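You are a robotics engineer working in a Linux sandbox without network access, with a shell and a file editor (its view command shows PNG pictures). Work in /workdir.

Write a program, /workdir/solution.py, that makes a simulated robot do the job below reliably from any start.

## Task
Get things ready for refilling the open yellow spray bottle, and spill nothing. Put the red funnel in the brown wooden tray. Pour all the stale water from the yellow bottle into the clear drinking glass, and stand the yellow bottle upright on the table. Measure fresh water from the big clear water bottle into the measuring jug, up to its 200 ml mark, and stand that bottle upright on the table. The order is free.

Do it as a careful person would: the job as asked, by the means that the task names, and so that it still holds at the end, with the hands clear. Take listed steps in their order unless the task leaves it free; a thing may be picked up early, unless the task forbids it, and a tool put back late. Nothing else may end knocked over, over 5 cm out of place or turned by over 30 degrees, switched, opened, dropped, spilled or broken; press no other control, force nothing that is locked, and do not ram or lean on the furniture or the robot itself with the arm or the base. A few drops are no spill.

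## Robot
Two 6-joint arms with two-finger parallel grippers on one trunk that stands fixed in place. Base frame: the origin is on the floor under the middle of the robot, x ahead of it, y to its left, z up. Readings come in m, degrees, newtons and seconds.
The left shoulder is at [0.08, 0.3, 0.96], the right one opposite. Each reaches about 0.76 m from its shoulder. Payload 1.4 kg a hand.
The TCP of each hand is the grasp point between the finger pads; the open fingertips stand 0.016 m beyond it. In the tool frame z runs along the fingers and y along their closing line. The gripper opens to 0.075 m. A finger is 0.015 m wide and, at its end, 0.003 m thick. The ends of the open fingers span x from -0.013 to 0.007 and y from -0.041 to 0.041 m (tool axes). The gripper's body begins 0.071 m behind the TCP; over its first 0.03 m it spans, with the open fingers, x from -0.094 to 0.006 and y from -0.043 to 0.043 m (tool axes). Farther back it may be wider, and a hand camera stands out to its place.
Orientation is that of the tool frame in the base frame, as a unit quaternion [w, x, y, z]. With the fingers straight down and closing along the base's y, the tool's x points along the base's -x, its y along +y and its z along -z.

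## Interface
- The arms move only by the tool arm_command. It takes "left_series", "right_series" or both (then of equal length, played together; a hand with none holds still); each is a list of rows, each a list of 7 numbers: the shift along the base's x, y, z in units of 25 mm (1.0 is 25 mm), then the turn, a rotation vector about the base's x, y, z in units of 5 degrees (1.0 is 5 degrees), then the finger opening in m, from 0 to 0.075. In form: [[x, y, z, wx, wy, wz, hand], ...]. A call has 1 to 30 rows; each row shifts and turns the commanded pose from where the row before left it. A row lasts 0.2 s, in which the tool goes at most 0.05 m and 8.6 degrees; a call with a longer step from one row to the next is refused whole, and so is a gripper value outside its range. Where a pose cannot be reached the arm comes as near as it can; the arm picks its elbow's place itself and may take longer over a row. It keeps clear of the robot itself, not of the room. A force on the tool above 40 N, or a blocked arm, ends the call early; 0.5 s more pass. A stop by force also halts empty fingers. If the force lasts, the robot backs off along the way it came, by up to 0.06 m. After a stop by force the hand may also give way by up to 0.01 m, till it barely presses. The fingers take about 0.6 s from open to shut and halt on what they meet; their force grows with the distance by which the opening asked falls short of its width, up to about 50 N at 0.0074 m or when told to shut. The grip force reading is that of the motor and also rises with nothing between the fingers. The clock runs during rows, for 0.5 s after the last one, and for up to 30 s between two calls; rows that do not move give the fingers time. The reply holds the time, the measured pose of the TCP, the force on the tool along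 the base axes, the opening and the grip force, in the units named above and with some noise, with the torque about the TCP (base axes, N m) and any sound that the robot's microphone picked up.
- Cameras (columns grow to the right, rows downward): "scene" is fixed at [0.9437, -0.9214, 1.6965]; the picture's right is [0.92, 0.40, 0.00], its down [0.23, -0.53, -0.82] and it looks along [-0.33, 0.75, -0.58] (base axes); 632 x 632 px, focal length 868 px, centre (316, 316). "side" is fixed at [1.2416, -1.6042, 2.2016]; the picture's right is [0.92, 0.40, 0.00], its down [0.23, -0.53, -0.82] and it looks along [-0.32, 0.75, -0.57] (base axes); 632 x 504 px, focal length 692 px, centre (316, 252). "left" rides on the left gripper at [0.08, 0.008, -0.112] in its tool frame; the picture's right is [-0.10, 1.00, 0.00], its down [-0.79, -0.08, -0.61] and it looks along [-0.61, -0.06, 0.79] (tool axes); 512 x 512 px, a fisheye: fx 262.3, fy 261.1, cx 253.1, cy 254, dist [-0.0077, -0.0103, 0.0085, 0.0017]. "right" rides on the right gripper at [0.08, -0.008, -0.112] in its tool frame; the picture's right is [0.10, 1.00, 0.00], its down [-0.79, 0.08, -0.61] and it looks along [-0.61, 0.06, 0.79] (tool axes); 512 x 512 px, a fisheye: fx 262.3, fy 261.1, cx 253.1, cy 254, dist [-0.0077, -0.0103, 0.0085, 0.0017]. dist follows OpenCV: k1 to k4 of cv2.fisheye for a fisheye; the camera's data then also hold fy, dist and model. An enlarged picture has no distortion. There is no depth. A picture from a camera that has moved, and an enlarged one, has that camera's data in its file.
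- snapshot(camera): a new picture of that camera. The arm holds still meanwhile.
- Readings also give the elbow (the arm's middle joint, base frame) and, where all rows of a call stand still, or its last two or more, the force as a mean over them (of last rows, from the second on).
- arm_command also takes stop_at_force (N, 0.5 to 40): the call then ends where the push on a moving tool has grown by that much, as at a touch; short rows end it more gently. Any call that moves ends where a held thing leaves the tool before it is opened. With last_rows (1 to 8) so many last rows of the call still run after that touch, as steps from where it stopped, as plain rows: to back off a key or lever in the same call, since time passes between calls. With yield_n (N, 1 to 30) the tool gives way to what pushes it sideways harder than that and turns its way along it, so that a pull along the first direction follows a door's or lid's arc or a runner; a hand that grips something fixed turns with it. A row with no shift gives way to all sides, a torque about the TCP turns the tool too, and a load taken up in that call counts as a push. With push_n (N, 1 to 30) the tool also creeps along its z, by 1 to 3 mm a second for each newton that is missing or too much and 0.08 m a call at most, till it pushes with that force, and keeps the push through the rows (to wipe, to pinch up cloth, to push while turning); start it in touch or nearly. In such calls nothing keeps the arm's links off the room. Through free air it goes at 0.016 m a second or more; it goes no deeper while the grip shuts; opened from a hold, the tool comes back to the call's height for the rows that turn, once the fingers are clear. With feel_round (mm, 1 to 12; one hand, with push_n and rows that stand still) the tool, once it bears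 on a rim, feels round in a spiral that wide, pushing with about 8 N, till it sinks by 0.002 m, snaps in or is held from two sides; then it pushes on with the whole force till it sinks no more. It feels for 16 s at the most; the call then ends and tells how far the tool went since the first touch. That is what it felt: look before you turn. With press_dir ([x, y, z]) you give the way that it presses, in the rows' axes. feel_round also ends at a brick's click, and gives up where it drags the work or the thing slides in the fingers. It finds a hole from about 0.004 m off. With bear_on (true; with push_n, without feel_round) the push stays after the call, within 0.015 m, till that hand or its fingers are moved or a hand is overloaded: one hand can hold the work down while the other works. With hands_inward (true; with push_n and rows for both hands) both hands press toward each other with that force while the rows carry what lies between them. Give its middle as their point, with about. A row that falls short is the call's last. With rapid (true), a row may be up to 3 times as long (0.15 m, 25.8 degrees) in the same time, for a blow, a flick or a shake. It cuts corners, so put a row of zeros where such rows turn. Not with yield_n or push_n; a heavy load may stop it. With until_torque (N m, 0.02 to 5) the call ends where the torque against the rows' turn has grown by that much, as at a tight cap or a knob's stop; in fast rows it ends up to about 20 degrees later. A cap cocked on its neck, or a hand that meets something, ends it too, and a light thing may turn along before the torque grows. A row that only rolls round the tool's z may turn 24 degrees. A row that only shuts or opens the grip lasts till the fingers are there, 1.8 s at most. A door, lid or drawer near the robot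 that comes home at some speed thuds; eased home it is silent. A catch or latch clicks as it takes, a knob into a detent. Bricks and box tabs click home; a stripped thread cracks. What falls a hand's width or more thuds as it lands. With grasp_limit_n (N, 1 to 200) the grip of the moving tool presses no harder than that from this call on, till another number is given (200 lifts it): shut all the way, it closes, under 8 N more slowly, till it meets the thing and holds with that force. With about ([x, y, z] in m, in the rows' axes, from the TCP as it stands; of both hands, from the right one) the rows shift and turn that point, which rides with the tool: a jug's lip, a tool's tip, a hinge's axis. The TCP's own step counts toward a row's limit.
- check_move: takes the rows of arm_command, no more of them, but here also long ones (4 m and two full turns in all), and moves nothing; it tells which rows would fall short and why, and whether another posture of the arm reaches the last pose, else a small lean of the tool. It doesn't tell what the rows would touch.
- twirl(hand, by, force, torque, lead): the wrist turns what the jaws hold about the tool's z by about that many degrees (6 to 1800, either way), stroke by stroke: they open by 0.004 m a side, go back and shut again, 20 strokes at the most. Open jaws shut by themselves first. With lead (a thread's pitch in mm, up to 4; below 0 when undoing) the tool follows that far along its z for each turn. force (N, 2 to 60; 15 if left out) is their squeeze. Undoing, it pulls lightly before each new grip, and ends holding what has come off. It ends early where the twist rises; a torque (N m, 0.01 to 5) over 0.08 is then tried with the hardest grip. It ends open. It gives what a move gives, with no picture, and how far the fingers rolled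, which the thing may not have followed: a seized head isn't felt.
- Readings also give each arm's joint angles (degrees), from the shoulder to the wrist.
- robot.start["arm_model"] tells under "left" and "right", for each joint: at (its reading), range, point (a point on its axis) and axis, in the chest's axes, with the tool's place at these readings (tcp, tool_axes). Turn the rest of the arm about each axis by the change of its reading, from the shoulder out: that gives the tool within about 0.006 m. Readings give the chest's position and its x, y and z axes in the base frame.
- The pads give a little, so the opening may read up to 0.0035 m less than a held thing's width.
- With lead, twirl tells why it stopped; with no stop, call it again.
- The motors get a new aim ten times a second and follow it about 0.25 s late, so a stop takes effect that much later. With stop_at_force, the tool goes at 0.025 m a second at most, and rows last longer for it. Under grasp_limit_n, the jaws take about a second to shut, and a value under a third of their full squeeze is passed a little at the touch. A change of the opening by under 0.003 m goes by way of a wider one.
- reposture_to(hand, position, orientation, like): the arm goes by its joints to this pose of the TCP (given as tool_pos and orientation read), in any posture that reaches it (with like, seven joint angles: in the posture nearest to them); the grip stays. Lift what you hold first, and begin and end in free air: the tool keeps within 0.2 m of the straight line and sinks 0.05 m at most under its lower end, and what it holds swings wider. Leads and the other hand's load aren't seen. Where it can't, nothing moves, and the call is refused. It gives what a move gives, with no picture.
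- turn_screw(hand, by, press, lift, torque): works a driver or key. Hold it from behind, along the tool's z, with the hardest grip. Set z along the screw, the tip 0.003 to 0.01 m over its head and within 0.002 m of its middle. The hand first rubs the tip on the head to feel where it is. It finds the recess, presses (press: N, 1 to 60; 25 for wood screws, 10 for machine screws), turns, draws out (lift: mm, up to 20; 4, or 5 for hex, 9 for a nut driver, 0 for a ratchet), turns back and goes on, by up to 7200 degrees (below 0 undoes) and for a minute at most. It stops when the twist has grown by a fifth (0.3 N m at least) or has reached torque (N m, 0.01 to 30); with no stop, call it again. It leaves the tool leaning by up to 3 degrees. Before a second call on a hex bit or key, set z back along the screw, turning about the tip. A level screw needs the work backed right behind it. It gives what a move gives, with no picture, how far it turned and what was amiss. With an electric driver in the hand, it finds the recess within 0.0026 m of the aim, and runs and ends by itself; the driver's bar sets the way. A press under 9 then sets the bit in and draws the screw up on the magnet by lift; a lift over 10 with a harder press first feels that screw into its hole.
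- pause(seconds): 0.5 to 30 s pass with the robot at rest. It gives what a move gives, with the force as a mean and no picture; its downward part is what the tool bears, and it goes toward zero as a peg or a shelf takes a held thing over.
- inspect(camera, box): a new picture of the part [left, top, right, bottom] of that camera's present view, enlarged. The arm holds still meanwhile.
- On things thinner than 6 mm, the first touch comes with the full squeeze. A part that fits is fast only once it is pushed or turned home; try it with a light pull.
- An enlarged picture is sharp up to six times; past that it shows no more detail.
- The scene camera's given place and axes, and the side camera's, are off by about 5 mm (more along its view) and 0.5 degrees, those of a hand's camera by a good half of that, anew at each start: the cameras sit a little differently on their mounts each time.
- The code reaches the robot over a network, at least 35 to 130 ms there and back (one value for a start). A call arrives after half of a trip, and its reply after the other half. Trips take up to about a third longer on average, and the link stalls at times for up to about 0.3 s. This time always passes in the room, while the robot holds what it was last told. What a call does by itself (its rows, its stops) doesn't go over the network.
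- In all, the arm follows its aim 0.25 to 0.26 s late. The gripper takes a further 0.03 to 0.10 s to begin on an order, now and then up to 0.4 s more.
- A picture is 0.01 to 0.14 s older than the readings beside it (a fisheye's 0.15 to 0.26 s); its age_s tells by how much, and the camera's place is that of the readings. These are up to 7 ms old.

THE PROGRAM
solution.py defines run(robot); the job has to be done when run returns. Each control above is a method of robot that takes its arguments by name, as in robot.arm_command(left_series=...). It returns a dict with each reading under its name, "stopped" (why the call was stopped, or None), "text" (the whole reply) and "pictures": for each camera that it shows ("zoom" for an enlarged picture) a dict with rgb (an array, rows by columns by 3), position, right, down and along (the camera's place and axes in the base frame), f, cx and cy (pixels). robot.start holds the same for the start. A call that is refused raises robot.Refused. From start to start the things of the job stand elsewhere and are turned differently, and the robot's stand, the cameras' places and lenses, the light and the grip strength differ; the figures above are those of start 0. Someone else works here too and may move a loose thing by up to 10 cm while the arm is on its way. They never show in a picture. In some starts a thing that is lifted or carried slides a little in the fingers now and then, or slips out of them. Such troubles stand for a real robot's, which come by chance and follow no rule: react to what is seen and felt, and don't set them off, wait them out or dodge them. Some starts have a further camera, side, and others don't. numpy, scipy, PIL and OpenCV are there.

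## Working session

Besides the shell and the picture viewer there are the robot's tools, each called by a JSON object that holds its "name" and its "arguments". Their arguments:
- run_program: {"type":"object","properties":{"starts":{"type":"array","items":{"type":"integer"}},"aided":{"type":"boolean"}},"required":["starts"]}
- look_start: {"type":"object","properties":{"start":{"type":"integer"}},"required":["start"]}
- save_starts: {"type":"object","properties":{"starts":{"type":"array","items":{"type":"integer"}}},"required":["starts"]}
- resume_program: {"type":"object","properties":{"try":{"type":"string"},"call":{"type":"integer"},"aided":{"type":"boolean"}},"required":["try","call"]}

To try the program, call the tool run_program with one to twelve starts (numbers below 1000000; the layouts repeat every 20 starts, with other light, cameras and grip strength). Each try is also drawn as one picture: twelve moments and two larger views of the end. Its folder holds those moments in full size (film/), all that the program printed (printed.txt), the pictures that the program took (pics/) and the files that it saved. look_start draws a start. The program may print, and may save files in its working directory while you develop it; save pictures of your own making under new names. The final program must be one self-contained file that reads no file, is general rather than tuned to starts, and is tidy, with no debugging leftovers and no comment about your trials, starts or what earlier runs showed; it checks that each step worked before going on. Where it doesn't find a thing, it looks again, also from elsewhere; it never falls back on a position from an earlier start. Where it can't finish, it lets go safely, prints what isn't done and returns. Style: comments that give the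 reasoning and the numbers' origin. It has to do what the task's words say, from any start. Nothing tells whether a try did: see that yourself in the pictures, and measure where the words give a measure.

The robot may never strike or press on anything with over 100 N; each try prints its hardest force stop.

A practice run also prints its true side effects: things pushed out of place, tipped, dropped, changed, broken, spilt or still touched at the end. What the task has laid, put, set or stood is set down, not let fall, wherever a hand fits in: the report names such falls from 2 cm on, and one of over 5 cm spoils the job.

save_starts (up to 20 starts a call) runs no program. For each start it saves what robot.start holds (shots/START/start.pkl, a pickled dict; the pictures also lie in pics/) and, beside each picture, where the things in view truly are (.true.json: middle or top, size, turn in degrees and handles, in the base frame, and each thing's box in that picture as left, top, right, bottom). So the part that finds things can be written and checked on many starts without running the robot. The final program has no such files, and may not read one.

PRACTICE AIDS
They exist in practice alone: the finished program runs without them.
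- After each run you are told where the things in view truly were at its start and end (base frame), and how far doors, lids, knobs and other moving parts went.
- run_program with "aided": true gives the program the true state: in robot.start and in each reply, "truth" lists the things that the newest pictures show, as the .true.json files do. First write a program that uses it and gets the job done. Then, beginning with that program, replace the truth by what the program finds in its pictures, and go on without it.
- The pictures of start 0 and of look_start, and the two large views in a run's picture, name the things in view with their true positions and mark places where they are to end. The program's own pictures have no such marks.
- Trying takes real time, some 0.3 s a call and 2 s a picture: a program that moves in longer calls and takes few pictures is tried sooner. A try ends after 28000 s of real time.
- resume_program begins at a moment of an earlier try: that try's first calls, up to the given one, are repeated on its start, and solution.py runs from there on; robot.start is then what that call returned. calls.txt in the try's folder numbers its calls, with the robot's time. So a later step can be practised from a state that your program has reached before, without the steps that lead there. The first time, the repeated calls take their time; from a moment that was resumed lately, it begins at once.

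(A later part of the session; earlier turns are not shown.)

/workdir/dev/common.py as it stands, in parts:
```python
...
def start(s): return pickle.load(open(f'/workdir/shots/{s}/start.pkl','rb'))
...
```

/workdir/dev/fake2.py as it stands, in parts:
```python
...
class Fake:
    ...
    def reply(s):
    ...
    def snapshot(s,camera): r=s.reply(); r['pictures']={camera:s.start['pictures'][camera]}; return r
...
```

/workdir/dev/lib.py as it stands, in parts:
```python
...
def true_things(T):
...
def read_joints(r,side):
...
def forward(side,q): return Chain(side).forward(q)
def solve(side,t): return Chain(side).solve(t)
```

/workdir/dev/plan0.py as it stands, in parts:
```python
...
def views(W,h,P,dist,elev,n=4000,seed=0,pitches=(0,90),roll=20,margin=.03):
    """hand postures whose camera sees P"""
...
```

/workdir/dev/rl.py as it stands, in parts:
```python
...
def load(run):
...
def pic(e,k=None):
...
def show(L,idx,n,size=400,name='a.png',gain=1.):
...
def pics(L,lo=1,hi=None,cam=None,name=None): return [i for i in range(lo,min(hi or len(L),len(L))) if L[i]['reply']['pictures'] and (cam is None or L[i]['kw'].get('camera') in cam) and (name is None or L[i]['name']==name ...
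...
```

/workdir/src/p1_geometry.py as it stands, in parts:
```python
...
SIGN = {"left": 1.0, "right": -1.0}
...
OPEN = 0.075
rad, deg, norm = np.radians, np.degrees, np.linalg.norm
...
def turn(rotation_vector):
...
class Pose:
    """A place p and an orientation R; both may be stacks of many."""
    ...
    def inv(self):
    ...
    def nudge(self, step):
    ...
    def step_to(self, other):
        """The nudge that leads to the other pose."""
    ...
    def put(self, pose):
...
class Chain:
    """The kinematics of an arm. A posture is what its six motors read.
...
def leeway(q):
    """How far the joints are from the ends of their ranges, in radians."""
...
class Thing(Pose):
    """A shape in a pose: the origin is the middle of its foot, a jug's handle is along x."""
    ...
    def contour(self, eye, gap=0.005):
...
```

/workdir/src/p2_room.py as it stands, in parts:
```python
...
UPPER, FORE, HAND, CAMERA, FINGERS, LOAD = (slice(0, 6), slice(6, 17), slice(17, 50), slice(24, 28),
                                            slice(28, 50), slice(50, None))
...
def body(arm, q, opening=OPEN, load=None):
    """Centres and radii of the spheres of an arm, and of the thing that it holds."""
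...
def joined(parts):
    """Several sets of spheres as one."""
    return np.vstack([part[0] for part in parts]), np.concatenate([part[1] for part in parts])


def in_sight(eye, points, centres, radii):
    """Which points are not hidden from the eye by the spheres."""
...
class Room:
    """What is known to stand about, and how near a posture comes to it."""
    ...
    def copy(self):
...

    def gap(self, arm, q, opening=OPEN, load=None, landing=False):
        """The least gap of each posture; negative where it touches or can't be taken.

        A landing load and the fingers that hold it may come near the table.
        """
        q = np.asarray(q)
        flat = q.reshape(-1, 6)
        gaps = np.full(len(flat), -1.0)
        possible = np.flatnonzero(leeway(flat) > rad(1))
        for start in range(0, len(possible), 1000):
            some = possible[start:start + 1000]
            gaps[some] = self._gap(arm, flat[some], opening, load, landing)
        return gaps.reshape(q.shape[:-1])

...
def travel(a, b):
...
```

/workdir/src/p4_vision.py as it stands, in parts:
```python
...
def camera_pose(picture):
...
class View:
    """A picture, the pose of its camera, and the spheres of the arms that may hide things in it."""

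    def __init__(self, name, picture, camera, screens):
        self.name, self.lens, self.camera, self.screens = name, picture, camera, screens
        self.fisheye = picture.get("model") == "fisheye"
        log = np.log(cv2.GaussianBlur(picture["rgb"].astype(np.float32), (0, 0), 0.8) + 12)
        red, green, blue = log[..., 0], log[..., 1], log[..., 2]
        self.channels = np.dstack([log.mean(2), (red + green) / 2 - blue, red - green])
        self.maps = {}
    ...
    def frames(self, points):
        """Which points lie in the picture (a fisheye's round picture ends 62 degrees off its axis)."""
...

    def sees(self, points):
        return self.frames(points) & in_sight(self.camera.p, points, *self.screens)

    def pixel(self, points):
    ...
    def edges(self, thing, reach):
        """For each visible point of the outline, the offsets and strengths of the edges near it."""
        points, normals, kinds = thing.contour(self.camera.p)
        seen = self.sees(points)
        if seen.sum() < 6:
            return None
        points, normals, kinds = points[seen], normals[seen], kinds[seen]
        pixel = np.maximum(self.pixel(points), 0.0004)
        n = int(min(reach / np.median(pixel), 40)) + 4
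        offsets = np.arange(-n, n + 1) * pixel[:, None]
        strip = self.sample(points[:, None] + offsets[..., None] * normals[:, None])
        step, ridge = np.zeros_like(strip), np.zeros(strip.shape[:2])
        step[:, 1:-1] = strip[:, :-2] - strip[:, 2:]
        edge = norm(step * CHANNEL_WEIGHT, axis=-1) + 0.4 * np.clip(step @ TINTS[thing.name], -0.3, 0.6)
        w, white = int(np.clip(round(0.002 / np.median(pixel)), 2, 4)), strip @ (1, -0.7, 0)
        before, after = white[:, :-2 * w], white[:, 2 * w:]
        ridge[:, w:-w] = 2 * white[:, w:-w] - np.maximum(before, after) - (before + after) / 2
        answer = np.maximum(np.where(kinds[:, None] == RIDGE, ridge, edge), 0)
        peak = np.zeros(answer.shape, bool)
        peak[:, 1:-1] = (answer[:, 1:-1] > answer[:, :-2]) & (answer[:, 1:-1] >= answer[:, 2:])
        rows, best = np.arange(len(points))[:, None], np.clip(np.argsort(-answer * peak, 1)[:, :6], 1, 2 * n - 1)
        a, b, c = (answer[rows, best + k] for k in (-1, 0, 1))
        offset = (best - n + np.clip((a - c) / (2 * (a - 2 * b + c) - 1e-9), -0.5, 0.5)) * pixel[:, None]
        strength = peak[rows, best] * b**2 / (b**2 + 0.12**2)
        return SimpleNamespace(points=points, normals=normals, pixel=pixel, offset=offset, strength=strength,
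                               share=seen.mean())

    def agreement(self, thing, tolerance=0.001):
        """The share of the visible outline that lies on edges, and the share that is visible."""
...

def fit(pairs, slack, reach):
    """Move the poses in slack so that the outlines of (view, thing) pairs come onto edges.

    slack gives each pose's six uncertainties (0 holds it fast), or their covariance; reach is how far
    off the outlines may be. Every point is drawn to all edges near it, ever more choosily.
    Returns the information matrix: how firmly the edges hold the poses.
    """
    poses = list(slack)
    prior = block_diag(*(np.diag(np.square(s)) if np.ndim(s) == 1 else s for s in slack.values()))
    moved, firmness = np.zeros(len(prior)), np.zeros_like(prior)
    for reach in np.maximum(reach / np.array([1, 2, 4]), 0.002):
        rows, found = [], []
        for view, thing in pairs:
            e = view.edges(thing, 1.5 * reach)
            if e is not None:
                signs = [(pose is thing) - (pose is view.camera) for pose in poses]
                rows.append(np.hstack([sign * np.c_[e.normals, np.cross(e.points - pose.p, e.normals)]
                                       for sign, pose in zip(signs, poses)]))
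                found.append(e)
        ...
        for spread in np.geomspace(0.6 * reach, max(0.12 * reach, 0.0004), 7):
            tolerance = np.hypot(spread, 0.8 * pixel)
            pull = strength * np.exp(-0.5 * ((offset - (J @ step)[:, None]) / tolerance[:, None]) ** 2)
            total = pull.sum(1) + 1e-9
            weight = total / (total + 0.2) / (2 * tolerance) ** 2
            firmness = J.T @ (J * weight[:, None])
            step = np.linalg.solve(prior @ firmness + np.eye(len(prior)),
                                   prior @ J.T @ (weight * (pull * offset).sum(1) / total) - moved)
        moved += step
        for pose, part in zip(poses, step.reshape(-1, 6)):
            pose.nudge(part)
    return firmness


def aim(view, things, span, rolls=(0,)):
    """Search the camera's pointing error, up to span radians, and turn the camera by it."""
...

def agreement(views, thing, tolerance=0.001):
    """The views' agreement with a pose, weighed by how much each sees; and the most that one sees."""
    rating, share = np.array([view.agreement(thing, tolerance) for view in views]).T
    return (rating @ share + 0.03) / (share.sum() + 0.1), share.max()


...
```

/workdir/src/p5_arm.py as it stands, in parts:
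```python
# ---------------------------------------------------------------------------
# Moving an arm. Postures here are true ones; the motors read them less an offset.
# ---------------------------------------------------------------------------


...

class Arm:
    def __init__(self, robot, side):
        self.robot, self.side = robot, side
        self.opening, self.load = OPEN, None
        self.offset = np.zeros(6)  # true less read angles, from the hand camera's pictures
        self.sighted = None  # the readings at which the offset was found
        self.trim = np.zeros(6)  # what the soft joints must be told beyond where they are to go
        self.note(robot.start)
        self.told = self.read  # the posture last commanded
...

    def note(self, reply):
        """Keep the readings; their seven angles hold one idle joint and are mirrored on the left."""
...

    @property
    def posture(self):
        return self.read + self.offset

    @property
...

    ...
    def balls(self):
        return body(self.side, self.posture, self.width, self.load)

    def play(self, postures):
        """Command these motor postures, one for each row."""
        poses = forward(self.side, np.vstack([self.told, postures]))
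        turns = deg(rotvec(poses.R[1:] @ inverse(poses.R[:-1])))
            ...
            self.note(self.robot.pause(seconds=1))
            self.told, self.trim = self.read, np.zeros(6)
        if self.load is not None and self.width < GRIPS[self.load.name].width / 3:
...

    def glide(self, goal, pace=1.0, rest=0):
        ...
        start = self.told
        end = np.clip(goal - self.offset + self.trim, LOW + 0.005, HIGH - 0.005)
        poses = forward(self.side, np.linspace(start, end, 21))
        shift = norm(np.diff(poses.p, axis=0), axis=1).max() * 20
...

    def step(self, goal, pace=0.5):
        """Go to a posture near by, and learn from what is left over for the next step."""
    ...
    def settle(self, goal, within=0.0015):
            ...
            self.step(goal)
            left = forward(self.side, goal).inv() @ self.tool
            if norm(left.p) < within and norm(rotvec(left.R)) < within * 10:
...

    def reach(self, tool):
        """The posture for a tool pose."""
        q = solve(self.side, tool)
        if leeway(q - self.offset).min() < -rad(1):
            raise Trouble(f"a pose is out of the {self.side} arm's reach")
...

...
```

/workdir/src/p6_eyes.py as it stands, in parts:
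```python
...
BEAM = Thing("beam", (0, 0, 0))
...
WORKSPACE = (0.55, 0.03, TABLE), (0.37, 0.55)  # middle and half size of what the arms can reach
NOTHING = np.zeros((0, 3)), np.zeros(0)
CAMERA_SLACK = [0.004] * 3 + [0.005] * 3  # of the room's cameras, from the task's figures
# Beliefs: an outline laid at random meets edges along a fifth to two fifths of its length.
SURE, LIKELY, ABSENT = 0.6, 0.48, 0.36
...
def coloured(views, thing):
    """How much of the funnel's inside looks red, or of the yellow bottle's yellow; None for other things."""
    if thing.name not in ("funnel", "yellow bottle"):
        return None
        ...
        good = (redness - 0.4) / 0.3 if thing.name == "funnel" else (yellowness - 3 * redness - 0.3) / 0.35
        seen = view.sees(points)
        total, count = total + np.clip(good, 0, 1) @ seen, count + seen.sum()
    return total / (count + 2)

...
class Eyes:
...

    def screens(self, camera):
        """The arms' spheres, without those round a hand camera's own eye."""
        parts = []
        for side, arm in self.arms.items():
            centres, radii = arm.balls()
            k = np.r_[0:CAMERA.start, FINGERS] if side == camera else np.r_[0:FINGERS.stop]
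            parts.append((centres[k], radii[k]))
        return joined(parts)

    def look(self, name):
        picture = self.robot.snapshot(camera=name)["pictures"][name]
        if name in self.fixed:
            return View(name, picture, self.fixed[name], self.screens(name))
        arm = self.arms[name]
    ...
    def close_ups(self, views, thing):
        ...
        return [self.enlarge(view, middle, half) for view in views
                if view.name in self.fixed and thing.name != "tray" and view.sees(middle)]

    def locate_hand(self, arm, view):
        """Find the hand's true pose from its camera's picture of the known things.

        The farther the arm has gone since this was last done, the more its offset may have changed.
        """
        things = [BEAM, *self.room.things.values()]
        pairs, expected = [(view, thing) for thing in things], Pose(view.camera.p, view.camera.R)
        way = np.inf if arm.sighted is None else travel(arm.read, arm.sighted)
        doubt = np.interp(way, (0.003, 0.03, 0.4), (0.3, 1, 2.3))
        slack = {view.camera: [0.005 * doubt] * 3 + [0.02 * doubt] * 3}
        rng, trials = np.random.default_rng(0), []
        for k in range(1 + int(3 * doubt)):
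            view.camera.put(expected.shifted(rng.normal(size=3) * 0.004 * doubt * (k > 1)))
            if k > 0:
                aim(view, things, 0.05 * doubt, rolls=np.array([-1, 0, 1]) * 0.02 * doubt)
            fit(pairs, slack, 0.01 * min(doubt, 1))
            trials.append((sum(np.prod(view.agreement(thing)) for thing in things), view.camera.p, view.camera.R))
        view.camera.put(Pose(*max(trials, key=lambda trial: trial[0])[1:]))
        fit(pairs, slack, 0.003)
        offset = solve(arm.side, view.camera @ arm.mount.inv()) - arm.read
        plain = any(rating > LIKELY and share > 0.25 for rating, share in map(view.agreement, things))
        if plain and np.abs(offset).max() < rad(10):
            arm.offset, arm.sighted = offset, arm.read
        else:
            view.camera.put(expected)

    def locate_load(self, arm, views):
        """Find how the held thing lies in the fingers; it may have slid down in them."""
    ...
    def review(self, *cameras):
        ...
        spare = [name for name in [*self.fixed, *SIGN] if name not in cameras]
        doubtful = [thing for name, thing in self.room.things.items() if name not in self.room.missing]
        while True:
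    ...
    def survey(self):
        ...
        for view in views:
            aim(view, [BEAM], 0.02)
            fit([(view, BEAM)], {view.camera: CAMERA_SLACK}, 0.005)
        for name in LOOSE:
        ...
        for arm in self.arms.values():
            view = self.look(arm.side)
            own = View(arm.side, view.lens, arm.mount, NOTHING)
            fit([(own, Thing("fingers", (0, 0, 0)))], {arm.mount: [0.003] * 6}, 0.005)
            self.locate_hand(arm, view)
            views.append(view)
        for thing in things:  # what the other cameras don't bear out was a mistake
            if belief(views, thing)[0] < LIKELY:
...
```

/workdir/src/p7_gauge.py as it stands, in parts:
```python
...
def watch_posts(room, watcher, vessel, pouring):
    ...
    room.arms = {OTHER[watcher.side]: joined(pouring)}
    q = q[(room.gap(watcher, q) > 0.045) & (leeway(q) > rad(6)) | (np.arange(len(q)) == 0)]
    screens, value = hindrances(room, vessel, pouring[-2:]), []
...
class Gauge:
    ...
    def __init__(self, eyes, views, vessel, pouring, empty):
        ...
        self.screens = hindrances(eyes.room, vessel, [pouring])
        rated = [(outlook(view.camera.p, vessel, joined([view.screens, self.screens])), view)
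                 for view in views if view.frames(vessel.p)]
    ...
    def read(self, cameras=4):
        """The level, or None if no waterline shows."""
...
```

```bash
cd /workdir; python - <<'E'
def sub(path, pairs):
    s=open(path).read()
    for a,b in pairs:
        assert s.count(a)==1,(path,a,s.count(a))
        s=s.replace(a,b)
    open(path,'w').write(s)
def between(path,a,b,new):
    s=open(path).read(); i=s.index(a); j=s.index(b,i) if b else len(s); open(path,'w').write(s[:i]+new+s[j:])

between('src/p4_vision.py','def fit(pairs','    for reach in np.maximum','''def fit(pairs, slack, reach, guess=0.0):
    """Move the poses in slack so that the outlines of (view, thing) pairs come onto edges.

    slack gives each pose's six uncertainties (0 holds it fast), or their covariance; guess is a first step,
    and reach how far off the outlines may be after it. Every point is drawn to all edges near it,
    ever more choosily. Returns the information matrix: how firmly the edges hold the poses.
    """
    poses = list(slack)
    prior = block_diag(*(np.diag(np.square(s)) if np.ndim(s) == 1 else s for s in slack.values()))
    moved, firmness = np.zeros(len(prior)), np.zeros_like(prior)

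    def move(step):
        moved[:] += step
        for pose, part in zip(poses, step.reshape(-1, 6)):
            pose.nudge(part)

    move(moved + guess)
''')
between('src/p4_vision.py','        moved += step\n        for pose, part','def agreement(views','''        move(step)
    return firmness


def aims(view, things, slack):
    """The likeliest errors of the camera's pose, out of many that are drawn from the covariance slack."""
    eye, spread = view.camera.p, np.sqrt(np.trace(slack[3:, 3:]) / 3)
    draws = np.random.default_rng(0).normal(size=(int(np.clip(80000 * spread, 300, 4000)), 6)) * 1.4
    errors = draws @ np.linalg.cholesky(slack + 1e-12 * np.eye(6)).T
    turns, score, weight = turn(errors[:, 3:]), np.zeros(len(errors)), 1e-9
    for thing in things:
        points, normals, kinds = thing.contour(eye, 0.012)
        k = view.sees(points, thing)
        if k.sum() > 5:
            shifted = eye + (points[k] - eye - errors[:, None, :3]) @ turns
            tolerance = 0.25 * spread * norm(points[k].mean(0) - eye)
            evidence = view.evidence(thing.name, shifted, normals[k] @ turns, kinds[k], tolerance)
            score += np.where(view.frames(shifted), evidence, 0.15).sum(1) / k.sum() ** 0.5
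            weight += k.sum() ** 0.5
    score, found = score / weight - 0.001 * (draws**2).sum(1), []
    for _ in range(3):
        found.append(errors[score.argmax()])
        score[norm(errors[:, 3:] - found[-1][3:], axis=1) < 0.7 * spread] = -1
    return found


''')
sub('src/p4_vision.py',[('''and the spheres of the arms that may hide things in it."""''','''and by name the spheres of what may hide things in it."""'''),
('''    def sees(self, points):
        return self.frames(points) & in_sight(self.camera.p, points, *self.screens)
''','''    def sees(self, points, thing=None):
        """Which points, of this thing if any, are in the picture and not hidden."""
        screens = [spheres for name, spheres in self.screens.items() if thing is None or name != thing.name]
        return self.frames(points) & in_sight(self.camera.p, points, *joined(screens))
'''),('seen = self.sees(points)\n','seen = self.sees(points, thing)\n')])
sub('src/p2_room.py',[('''    return np.vstack([part[0] for part in parts]), np.concatenate([part[1] for part in parts])''','''    return np.vstack([np.zeros((0, 3)), *(part[0] for part in parts)]), np.hstack([[], *(part[1] for part in parts)])''')])

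between('src/p5_arm.py','class Arm:','    def note(','''class Arm(Chain):
    def __init__(self, robot, side):
        super().__init__(side)
        self.robot, self.opening, self.load = robot, OPEN, None
        self.trim = np.zeros(6)  # what the soft joints must be told beyond where they are to go
        self.posture, self.width, self.time = self.readings(robot.start)
        self.told = self.posture  # the posture last commanded
        seen = self.tool.inv() @ camera_pose(robot.start["pictures"][side])
        self.mount = Pose((0.08, 0.008 * SIGN[side], -0.112), seen.R)
        # The covariance of the errors; however the hand is turned, its tips start within millimetres of the reading.
        self.doubt = np.diag(ERRORS**2)
        self.narrow(self.slopes(self.posture, TIPS), np.diag([1, 1, 1, 0, 0, 0]) / 0.003**2)
        self.first_doubt = self.doubt

''')
between('src/p5_arm.py','    def note(','    @property\n    def held','''    def readings(self, reply):
        """Posture, finger gap and time; the seven angles hold one idle joint and are mirrored on the left."""
        a, mirror = rad(reply[self.side + "_joint angles"]), -SIGN[self.side]
        posture = np.array([mirror * a[0], a[1], a[3], a[4], mirror * (a[5] - np.pi / 2), mirror * a[6]])
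        return posture, reply[self.side + "_gripper_width"], reply["time"]

    def note(self, reply):
        before = self.posture
        self.posture, self.width, self.time = self.readings(reply)
        self.doubt = self.doubt + np.diag(DRIFT**2) * (travel(before, self.posture) + 0.02)

    def slack(self, part, posture, doubt):
        """The covariance of the pose of a part that rides on the tool."""
        slopes = self.slopes(posture, part)
        return slopes @ doubt @ slopes.T

    def blur(self, posture):
        """How far off the fingertips may be in a posture."""
        return np.sqrt(np.trace(self.slack(TIPS, posture, self.doubt)[:3, :3]))

    def narrow(self, slopes, firmness):
        """The Kalman filter's update of the doubt."""
        shared = self.doubt @ slopes.T
        self.doubt = self.doubt - shared @ np.linalg.solve(firmness @ slopes @ shared + np.eye(6), firmness @ shared.T)

    def learn(self, camera, firmness):
        """Take on the likeliest errors that put the hand's camera where it was found to be."""
        before = self.errors
        for _ in range(3):
            slopes = self.slopes(self.posture, self.mount)
            miss = (self.tool @ self.mount).step_to(camera) + slopes @ (self.errors - before)
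            slack = slopes @ self.doubt @ slopes.T + 1e-9 * np.eye(6)
            self.errors = before + self.doubt @ slopes.T @ np.linalg.solve(slack, miss)
        self.narrow(slopes, firmness / 3)  # neighbouring points of an outline err alike

    @property
    def tool(self):
        return self.forward(self.posture)

''')
sub('src/p5_arm.py',[('Moving an arm. Postures here are true ones; the motors read them less an offset.\n# ---------------------------------------------------------------------------\n','''Moving an arm, and learning from its camera where it truly is.
# ---------------------------------------------------------------------------

TIPS = Pose((0, 0, 0))
# The sizes of a chain's errors. The hand is said to be 2 to 6 degrees off, and most of that lies in the wrist.
ERRORS = np.r_[rad([0.3, 0.7, 0.3, 3, 3, 3]), 0.03, 0.03, 0.03, rad([0.8, 1.3, 0.8])]
DRIFT = np.r_[rad([0.4, 0.3, 0.3, 0.25, 0.25, 0.25]), np.zeros(6)]  # of the errors, by play and sag over a metre's way
'''),('body(self.side, self.posture','body(self, self.posture'),('forward(self.side, np.vstack([self.told, postures]))','Chain(self.side).forward(np.vstack([self.told, postures]))'),('"""Command these motor postures','"""Command these postures'),
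('self.told, self.trim = self.read,','self.told, self.trim = self.posture,'),('goal - self.offset + self.trim','goal + self.trim'),('forward(self.side, np.linspace','self.forward(np.linspace'),('forward(self.side, goal)','self.forward(goal)'),('solve(self.side, tool)','self.solve(tool)'),('leeway(q - self.offset)','leeway(q)')])

between('src/p6_eyes.py','    def screens(self','    def look(','''    def screens(self, camera):
        """What is opaque: the arms, but for the parts round a hand camera's own eye, and the coloured things."""
        screens = {}
        for side, arm in self.arms.items():
            centres, radii = arm.balls()
            k = np.r_[0:CAMERA.start, FINGERS] if side == camera else np.r_[0:FINGERS.stop]
            screens[side] = centres[k], radii[k]
        for thing in [*self.room.standing(), *(arm.held for arm in self.arms.values() if arm.load is not None)]:
            if thing.name in COLOURED:
                screens[thing.name] = thing.balls()
        return screens

''')
between('src/p6_eyes.py','    def locate_hand(','    def locate_load(','''    def locate_hand(self, arm, view):
        """Correct the arm's model by its camera's picture of the known things.

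        If these are not near where the model has them, all that was learnt is put in doubt. The wider
        the search, the more things have to bear out what it finds.
        """
        things, expected = [BEAM, *self.room.standing()], arm.tool @ arm.mount
        for doubt in (arm.doubt, arm.doubt + arm.first_doubt):
            slack, trials = arm.slack(arm.mount, arm.posture, doubt), []
            spread = deg(np.sqrt(np.trace(slack[3:, 3:]) / 3))
            for guess in [0.0, *(aims(view, things, slack) if spread > 0.3 else [])]:
                firmness = fit([(view, thing) for thing in things], {view.camera: slack}, 0.008, guess)
                ratings, shares = np.transpose([view.agreement(thing) for thing in things])
                trials.append(((ratings - ABSENT) @ shares, shares @ (ratings > LIKELY), copy.copy(view.camera), firmness))
                view.camera.put(expected)
            _, borne_out, camera, firmness = max(trials, key=lambda trial: trial[0])
            if borne_out > np.interp(spread, (0.7, 2), (0.25, 1.3)):
                arm.doubt = doubt
                arm.learn(camera, firmness)
                view.camera.put(camera)
                view.screens = self.screens(view.name)
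                return
            if shares.sum() < 1.5:
                return

''')
sub('src/p6_eyes.py',[('NOTHING = np.zeros((0, 3)), np.zeros(0)\n','COLOURED = ("funnel", "yellow bottle")\n'),('if thing.name not in ("funnel", "yellow bottle"):','if thing.name not in COLOURED:'),('seen = view.sees(points)\n','seen = view.sees(points, thing)\n'),
('view.sees(middle)','view.sees(middle, thing)'),('[thing for name, thing in self.room.things.items() if name not in self.room.missing]','self.room.standing()'),
('''            aim(view, [BEAM], 0.02)
            fit([(view, BEAM)], {view.camera: CAMERA_SLACK}, 0.005)''','''            guess = aims(view, [BEAM], np.diag(np.square(CAMERA_SLACK)))[0]
            fit([(view, BEAM)], {view.camera: CAMERA_SLACK}, 0.005, guess)'''),
('''            view = self.look(arm.side)
            own = View(arm.side, view.lens, arm.mount, NOTHING)
            fit([(own, Thing("fingers", (0, 0, 0)))], {arm.mount: [0.003] * 6}, 0.005)
            self.locate_hand(arm, view)
            views.append(view)
''','''            own = View(arm.side, self.robot.snapshot(camera=arm.side)["pictures"][arm.side], arm.mount, {})
            fit([(own, Thing("fingers", (0, 0, 0)))], {arm.mount: [0.003] * 6}, 0.005)
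            views.append(View(arm.side, own.lens, arm.tool @ arm.mount, self.screens(arm.side)))
            self.locate_hand(arm, views[-1])
''')])
sub('src/p2_room.py',[('''    def gap(self, arm''','''    def standing(self):
        return [thing for name, thing in self.things.items() if name not in self.missing]

    def gap(self, arm''')])
sub('src/p7_gauge.py',[('joined([view.screens, self.screens])','joined([*view.screens.values(), self.screens])')])
E
cat > dev/ek2.py <<'E'
# replays the hand pictures of old runs through the new locate_hand
from rl import *
import sys,time
np.set_printoptions(precision=1,suppress=True,linewidth=200)
for run in sys.argv[1:]:
    L=load(run); R=SimpleNamespace(start=dict(L[0]['reply'],pictures={k:pic(L[0],k) for k in L[0]['reply']['pictures']}))
    arms={h:Arm(R,h) for h in SIGN}; room=Room(); eyes=Eyes(R,arms,room); TT={}; last={}
    for i,e in enumerate(L):
        TT.update({t['name']:t for t in e['reply'].get('truth',[])})
        if i==0: continue
        if e['name']=='arm_command':
            for h in SIGN:
                if h+'_series' in e['kw']: arms[h].note(e['reply'])
        h=e['kw'].get('camera')
        if e['name']!='snapshot' or h not in SIGN: continue
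        st=L[min(max(i+1,25),len(L)-1)]['state']; a=arms[h]; a.mount=Pose(*st['arms'][h]['mount'])
        if h in last and travel(last[h],a.posture)<.004: continue
        last[h]=a.posture
        for g in SIGN: ld=e['state']['arms'][g]['load']; arms[g].load=ld and Thing(*ld)
        room.things={n:t for n,t in true_things(TT).items() if n not in [x.load.name for x in arms.values() if x.load]}
        v=View(h,pic(e),a.tool@a.mount,eyes.screens(h)); b=a.tool; s0=a.blur(a.posture); er=a.errors; t=time.time(); eyes.locate_hand(a,v); d=b.step_to(a.tool)
        print(i,h[0],e['tag'][:9],'ok' if a.errors is not er else 'NO','%.1fs'%(time.time()-t),'blur %.0f>%.0f d %.0f %.1f'%(s0*1e3,a.blur(a.posture)*1e3,norm(d[:3])*1e3,deg(norm(d[3:]))),deg(a.errors[:6]),' '.join('%s%.2f/%.1f'%(t.name[:1],*v.agreement(t)) for t in room.things.values() if v.agreement(t)[1]>.2))
E
cd dev; export OMP_NUM_THREADS=1; python ek2.py 010_start0
```

```text
17 l prepare  ok 0.7s blur 15>4 d 33 8.8 [ 0.2 -0.7 -0.4 -3.  -2.5 -5.1] f0.75/1.0 y0.51/1.0 g0.73/1.0 j0.58/1.0 b0.74/0.9 t0.72/1.0
18 r prepare  ok 0.6s blur 15>4 d 10 0.9 [ 0.  -0.3 -0.   1.4 -0.7  0. ] f0.76/1.0 y0.54/1.0 g0.83/1.0 j0.79/1.0 b0.82/1.0 t0.65/0.9
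30 l take funn ok 0.2s blur 13>1 d 18 0.5 [-0.3 -0.1 -0.3 -3.5 -2.7 -6.2] f0.92/1.0 g0.49/1.0 j0.33/0.9 b0.54/0.6 t0.39/0.9
33 l take funn ok 0.0s blur 2>1 d 1 0.1 [-0.3 -0.1 -0.2 -3.5 -2.7 -6.1] f0.91/0.9 g0.40/0.9 j0.29/0.8 b0.57/0.8 t0.37/0.9
41 l take funn ok 0.5s blur 2>1 d 10 2.3 [-0.3 -0.  -0.3 -3.9 -2.  -6.5] f0.68/0.9 g0.31/0.8 j0.31/0.8 b0.56/0.8 t0.28/0.8
47 l take funn ok 0.0s blur 3>1 d 1 0.6 [-0.4 -0.2 -0.1 -2.9 -2.1 -7.1] f0.42/0.8 g0.21/0.8 j0.17/0.8 b0.60/0.8 t0.29/0.7
60 l clear_han ok 0.2s blur 4>1 d 5 1.2 [-0.  -0.1 -0.4 -6.6 -2.6 -4.9] f0.93/1.0 g0.57/0.5 j0.34/0.9 b0.48/0.4 t0.25/0.7
67 l clear_han ok 0.0s blur 3>1 d 5 0.4 [-0.2 -1.3 -0.1 -6.1 -2.4 -5.1] f0.91/0.5 j0.59/0.9 b0.71/0.9 t0.48/0.7
90 r take yell ok 0.2s blur 10>1 d 6 0.9 [-0.2  0.1  0.1  1.8 -0.6  0.1] y0.85/0.9 g0.37/0.4 j0.34/0.9 t0.40/1.0
93 r take yell ok 0.0s blur 2>1 d 1 0.2 [-0.1  0.1  0.2  1.8 -0.6 -0. ] y0.88/1.0 j0.40/0.6 t0.49/0.9
95 r take yell ok 0.0s blur 1>1 d 1 0.2 [-0.2  0.1  0.2  1.8 -0.6 -0. ] y0.86/1.0 j0.39/0.5 t0.51/0.9
99 r take yell ok 0.0s blur 2>1 d 1 0.1 [-0.2  0.2  0.2  1.9 -0.6 -0.1] y0.85/1.0 j0.38/0.4 t0.51/0.8
103 r take yell ok 0.0s blur 2>1 d 2 0.1 [-0.   0.4  0.2  1.9 -0.5 -0.1] y0.85/1.0 j0.40/0.3 t0.45/0.4
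112 l take yell ok 0.2s blur 6>4 d 11 2.0 [ 0.2 -1.2 -0.3 -4.  -2.3 -6.4] g0.60/0.2 j0.45/0.8 b0.66/0.5 t0.60/1.0
113 r take yell NO 0.0s blur 3>3 d 0 0.0 [-0.   0.4  0.2  1.9 -0.5 -0.1] j0.35/0.2 t0.33/0.5
124 r pour r ye ok 0.2s blur 5>1 d 3 0.5 [ 0.2  0.7  0.   1.4 -0.6 -0.4] g0.89/0.4 b0.81/0.7 t0.71/0.3
134 l pour r ye ok 0.0s blur 4>3 d 4 0.6 [ 0.5 -0.9 -0.7 -3.7 -2.3 -6.3] f0.72/1.0 g0.72/1.0 j0.59/1.0 b0.76/0.7 t0.62/1.0
135 r pour r ye ok 0.0s blur 2>1 d 1 0.2 [ 0.   0.7  0.   1.5 -0.6 -0.2] g0.93/0.2 b0.85/0.5 t0.58/0.4
173 r put r yel ok 0.1s blur 8>2 d 6 0.8 [-0.4  0.8 -0.3  1.2 -0.4 -0.6] j0.38/0.2 t0.55/0.5
186 r put r yel ok 0.1s blur 4>1 d 7 0.6 [ 0.3  0.9  0.1  1.3  0.3 -0.4] y0.81/1.0 j0.41/0.3 t0.47/0.5
193 r put r yel ok 0.2s blur 3>1 d 2 0.4 [ 0.   0.7  0.3  1.5 -0.4 -0.3] y0.82/1.0 j0.37/0.5 t0.50/0.9
207 r take big  ok 0.2s blur 5>1 d 4 0.6 [ 0.3  0.6  0.1  1.4 -0.4 -0.3] f0.91/0.4 j0.40/1.0 b0.78/0.7 t0.50/0.9
210 r take big  ok 0.0s blur 2>1 d 1 0.1 [ 0.2  0.6  0.   1.6 -0.4 -0.3] j0.39/0.6 b0.77/0.8 t0.53/0.5
215 r take big  ok 0.0s blur 1>1 d 2 0.2 [ 0.1  0.6 -0.   1.7 -0.3 -0.3] j0.42/0.5 b0.79/0.8 t0.55/0.4
221 r take big  ok 0.0s blur 3>1 d 1 0.1 [ 0.   0.5 -0.   1.8 -0.3 -0.3] j0.40/0.4 b0.79/0.7 t0.56/0.4
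226 r take big  ok 0.0s blur 3>1 d 2 0.3 [ 0.2  0.5 -0.   1.8 -0.4 -0.3] j0.35/0.2 b0.76/0.6 t0.55/0.3
236 r take big  ok 0.0s blur 3>2 d 0 0.0 [ 0.2  0.5 -0.   1.8 -0.4 -0.3] t0.88/0.3
244 r pour r bi ok 0.0s blur 4>1 d 5 0.6 [-0.   1.   0.1  1.4 -0.4  0.1] y0.86/0.3 j0.74/0.8 t0.39/1.0
254 l pour r bi ok 0.0s blur 3>3 d 3 0.3 [ 0.5 -1.1 -1.1 -3.3 -2.2 -6.3] f0.68/1.0 y0.46/1.0 g0.71/1.0 j0.55/0.9 t0.65/1.0
255 r pour r bi ok 0.0s blur 3>1 d 2 0.1 [ 0.1  1.2  0.   1.3 -0.4  0.2] y0.85/0.2 j0.66/0.5 t0.34/0.5
354 r put r big ok 0.1s blur 6>2 d 3 0.4 [ 0.3  1.1 -0.1  1.3 -0.5  0.2] t0.88/0.3
364 r put r big ok 0.1s blur 4>1 d 5 0.5 [-0.1  1.  -0.4  1.2 -0.9  0.2] b0.69/0.5 t0.89/0.3
374 r put r big ok 0.2s blur 4>1 d 3 0.6 [-0.   0.7  0.   1.5 -0.8 -0.1] j0.44/0.5 b0.73/0.8 t0.53/0.5
381 r clear_han ok 0.0s blur 3>1 d 3 0.3 [-0.3  0.5  0.3  1.5 -0.7 -0.2] j0.59/0.6 b0.76/0.7 t0.69/0.6
386 r clear_han ok 0.0s blur 2>1 d 2 0.3 [-0.   0.3  0.3  1.6 -0.7 -0.2] j0.70/0.7 b0.80/0.9 t0.70/0.7
391 r clear_han ok 0.0s blur 2>1 d 1 0.2 [-0.   0.3  0.2  1.5 -0.8 -0.3] f0.85/0.3 j0.81/1.0 b0.80/1.0 t0.60/0.8
396 r clear_han ok 0.0s blur 2>2 d 1 0.2 [-0.1  0.2  0.1  1.6 -0.8 -0.2] f0.80/1.0 y0.55/0.3 g0.85/0.7 j0.81/1.0 b0.80/1.0 t0.66/1.0
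410 l take funn ok 0.2s blur 6>1 d 4 1.5 [ 0.1  0.2 -1.6 -3.6 -2.9 -5.6] f0.84/1.0 g0.91/0.5 j0.47/1.0 b0.86/0.6 t0.45/0.8
411 r take funn ok 0.0s blur 2>2 d 3 0.4 [-0.2 -0.  -0.2  1.8 -0.7 -0.2] f0.78/1.0 y0.57/0.8 g0.81/1.0 j0.74/0.7 b0.81/1.0 t0.56/0.7
413 l take funn ok 0.0s blur 3>1 d 2 0.3 [ 0.1  0.3 -1.6 -3.7 -3.1 -5.3] f0.91/1.0 g0.40/1.0 j0.31/1.0 b0.61/0.8 t0.37/0.8
416 l take funn ok 0.0s blur 2>1 d 0 0.1 [ 0.1  0.4 -1.5 -3.8 -3.1 -5.2] f0.91/0.8 g0.39/1.0 j0.31/1.0 b0.59/0.9 t0.35/0.8
419 l take funn ok 0.0s blur 1>1 d 0 0.1 [ 0.1  0.4 -1.5 -3.9 -3.1 -5.1] f0.92/0.8 g0.39/1.0 j0.31/1.0 b0.55/0.9 t0.31/0.8
427 l take funn ok 0.0s blur 3>1 d 4 0.4 [-0.2  0.4 -1.5 -3.9 -3.1 -5.2] f0.94/0.7 g0.40/1.0 j0.30/1.0 b0.55/0.7 t0.29/0.8
433 l take funn NO 0.6s blur 3>3 d 0 0.0 [-0.2  0.4 -1.5 -3.9 -3.1 -5.2] f0.19/0.7 g0.22/0.8 j0.18/1.0 b0.42/0.8 t0.15/0.7
454 l clear_han ok 0.2s blur 6>1 d 3 0.1 [-0.3  0.5 -1.2 -4.1 -3.1 -5.4] f0.89/0.8 g0.93/0.4 j0.63/1.0 b0.76/0.8 t0.67/0.9
477 l take funn ok 0.2s blur 9>1 d 5 0.3 [ 0.1  0.3 -1.3 -4.1 -3.1 -5. ] f0.91/0.9 g0.41/1.0 j0.30/1.0 b0.61/0.9 t0.35/0.8
480 l take funn ok 0.0s blur 2>1 d 1 0.1 [ 0.1  0.4 -1.2 -4.1 -3.1 -5. ] f0.92/0.8 g0.37/1.0 j0.31/1.0 b0.56/0.9 t0.33/0.8
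483 l take funn ok 0.0s blur 1>1 d 0 0.1 [ 0.1  0.4 -1.3 -4.1 -3.1 -5. ] f0.92/0.8 g0.39/1.0 j0.31/1.0 b0.58/0.9 t0.34/0.8
488 l take funn ok 0.0s blur 2>1 d 3 0.2 [-0.1  0.4 -1.3 -4.1 -3.1 -5. ] f0.94/0.7 g0.40/1.0 j0.29/1.0 b0.56/0.8 t0.33/0.8
493 l take funn NO 0.6s blur 3>3 d 0 0.0 [-0.1  0.4 -1.3 -4.1 -3.1 -5. ] f0.15/0.7 g0.23/0.8 j0.16/1.0 b0.36/0.8 t0.11/0.7
512 l clear_han ok 0.2s blur 5>1 d 3 0.2 [-0.3  0.5 -1.  -4.7 -3.1 -4.9] f0.85/1.0 g0.94/0.5 j0.53/1.0 b0.72/0.7 t0.51/0.9
```

```bash
cd /workdir; sed -n '/^39[0-9] /,/^46[0-9] /p' runs/010_start0/log.txt | cut -c1-200 | tail -32; grep -n STOP runs/010_start0/log.txt | cut -c1-260; cd dev; python - <<'E'
from rl import *
np.set_printoptions(precision=1,suppress=True,linewidth=200)
L=load('010_start0')
for i in range(412,440):
    e=L[i]; r=e['reply']
    if e['name']=='arm_command': print(i,deg(read_joints(r,'left')),deg(L[i+1]['state']['arms']['left']['told']),r['left_ft_force'],r['left_gripper_width'],r['stopped'])
    else: print(i,e['name'],e['kw'])
show(L,pics(L,426,440),3,420)
E
```

```text
391 336s      hand r ok off [-3.7 -1.3 -3.4  7.1 -3.6 -2. ] d 11.7 1.4 f0.16/0.4 j0.52/1.0 t0.53/0.9 b0.69/1.0
396 338s      hand r ok off [-3.7  2.2 -2.5  2.4 -4.2 -1.4] d 24.7 0.8 f0.45/1.0 j0.56/1.0 g0.78/0.7 t0.63/1.0 b0.41/1.0
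396 338s      search big 4 old 0.21/1.0 new 0.63 [14. 11.  0.]
398 338s !! review the big bottle has been moved by 2 cm
398 338s    way r 2 goal [-12 -36  98  67  -5 -45] gap 72
400 343s == take funnel wall 1334
400 343s    way l 3 goal [-58  63  58  17 -47 -38] gap 12
410 353s      hand l NO off [ 6.4 -7.6  4.7 -2.7  3.4 -1.8] d 0.0 0.0 f0.15/0.5 j0.13/0.9 t0.31/0.8 b0.24/0.8
411 353s      hand r ok off [-4.4 -1.7  1.2  0.9 -4.  -2.1] d 10.9 2.0 f0.73/1.0 j0.50/0.9 g0.78/1.0 t0.57/1.0 y0.23/1.0 b0.81/1.0
411 353s      search yel 4 old 0.60/1.0 new 0.68 [ 5. -7.  0.]
413 358s      hand l NO off [ 6.4 -7.6  4.7 -2.7  3.4 -1.8] d 0.0 0.0 f0.10/1.0 j0.13/1.0 g0.19/0.6 t0.23/0.7 b0.20/0.8
416 360s      hand l NO off [ 6.4 -7.6  4.7 -2.7  3.4 -1.8] d 0.0 0.0 f0.18/1.0 j0.15/1.0 g0.21/0.7 t0.29/0.7 b0.21/0.8
419 363s      hand l NO off [ 6.4 -7.6  4.7 -2.7  3.4 -1.8] d 0.0 0.0 f0.14/1.0 j0.15/1.0 g0.14/0.7 t0.28/0.8 b0.21/0.7
427 370s      hand l NO off [ 6.4 -7.6  4.7 -2.7  3.4 -1.8] d 0.0 0.0 f0.18/1.0 j0.14/1.0 g0.21/0.5 t0.20/0.7 b0.28/0.6
433 376s      hand l NO off [ 6.4 -7.6  4.7 -2.7  3.4 -1.8] d 0.0 0.0 f0.17/1.0 j0.12/0.9 g0.16/0.5 t0.10/0.7 b0.24/0.6
436 376s      hand l NO off [ 6.4 -7.6  4.7 -2.7  3.4 -1.8] d 0.0 0.0 f0.16/1.0 j0.12/0.9 g0.17/0.5 t0.16/0.7 b0.22/0.6
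437 376s      search gla 4 old 0.45/0.5 new 0.46 [-1.  1.  0.]
446 391s !! take the fingers did not close on the funnel
446 391s == clear_hands  wall 1433
446 391s    way l 4 goal [ 12 -36  98  67   5  45] gap 72
454 396s      hand l NO off [ 6.4 -7.6  4.7 -2.7  3.4 -1.8] d 0.0 0.0 f0.15/0.4 j0.14/1.0 t0.30/0.8 b0.11/1.0
455 396s      search yel 4 old 0.55/1.0 new 0.67 [10. -4.  0.]
457 396s !! review the yellow bottle has been moved by 1 cm
457 396s    way l 2 goal [ 12 -36  98  67   5  45] gap 72
465 406s == clear_hands  wall 1468
19:55 60s STOPPED stopped in row 5 (left hand): the arm was blocked (hand on something outside); the commanded pose is now the measured one
412 [-63.3  66.5  54.4  19.7 -48.7 -35.6] [-63.3  67.5  53.   18.5 -48.8 -36. ] [-1.3, 6.6, 0.9] 0.0504 None
413 snapshot {'camera': 'left'}
414 snapshot {'camera': 'scene'}
415 [-64.2  70.9  51.6  20.  -50.5 -37.3] [-64.2  71.1  51.8  18.4 -50.5 -37.2] [-2.7, 9.4, 1.7] 0.0504 None
416 snapshot {'camera': 'left'}
417 snapshot {'camera': 'scene'}
418 [-64.2  70.8  52.7  19.6 -50.5 -37.2] [-64.2  70.6  53.   18.  -50.4 -36.7] [-0.9, 5.1, 1.7] 0.0504 None
419 snapshot {'camera': 'left'}
420 snapshot {'camera': 'scene'}
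421 [-64.1  70.8  53.2  19.3 -50.5 -36.6] [-64.1  70.1  53.5  17.8 -50.4 -36.3] [1.9, -3.2, -0.4] 0.0504 None
422 [-64.1  70.7  53.4  19.3 -50.5 -36.6] [-64.1  69.7  53.5  17.9 -50.4 -36.3] [5.2, -12.2, -3.0] 0.0504 None
423 [-64.1  70.7  53.1  19.9 -50.5 -36.6] [-64.1  69.3  53.5  17.9 -50.3 -36.4] [-0.5, 1.3, -2.1] 0.0504 None
424 [-64.1  70.6  53.2  19.5 -50.5 -36.7] [-64.1  68.9  53.6  17.6 -50.3 -36.4] [2.2, -5.5, -1.9] 0.0504 None
425 [-63.3  71.   50.7  19.1 -50.2 -35.8] [-63.   71.5  50.3  17.3 -49.5 -35.2] [-3.9, 5.9, 1.0] 0.0504 None
426 [-61.7  75.4  45.9  18.9 -48.8 -33.7] [-61.7  75.6  46.   17.5 -48.4 -33.7] [-3.4, 7.0, 1.1] 0.0504 None
427 snapshot {'camera': 'left'}
428 snapshot {'camera': 'scene'}
429 [-61.8  75.3  46.6  18.1 -48.8 -33.7] [-61.8  75.8  46.1  17.8 -48.5 -34.1] [-0.2, -1.1, 1.8] 0.0504 None
430 [-61.7  76.1  45.1  20.2 -48.7 -34.3] [-61.8  76.1  45.8  18.6 -48.5 -34.6] [1.3, -4.5, 0.2] 0.0504 None
431 [-61.   79.1  41.4  20.7 -48.4 -33.4] [-60.8  79.4  41.3  19.1 -47.8 -33.5] [-2.8, 4.9, 2.2] 0.0504 None
432 [-59.8  81.9  37.1  20.9 -47.5 -32.6] [-59.6  83.   35.7  19.7 -46.9 -32.3] [-4.2, 6.4, 2.4] 0.0504 None
433 snapshot {'camera': 'left'}
434 snapshot {'camera': 'scene'}
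435 snapshot {'camera': 'side'}
436 snapshot {'camera': 'left'}
437 snapshot {'camera': 'right'}
438 [-59.8  83.5  34.4  21.3 -47.4 -32. ] [-59.6  83.7  34.6  19.9 -46.8 -32. ] [-1.2, -0.8, 1.0] 0.0504 None
439 [-59.8  83.   35.8  20.1 -47.5 -32. ] [-59.5  83.2  35.5  19.8 -46.8 -32.1] [1.6, -5.2, -0.1] 0.0504 None
```

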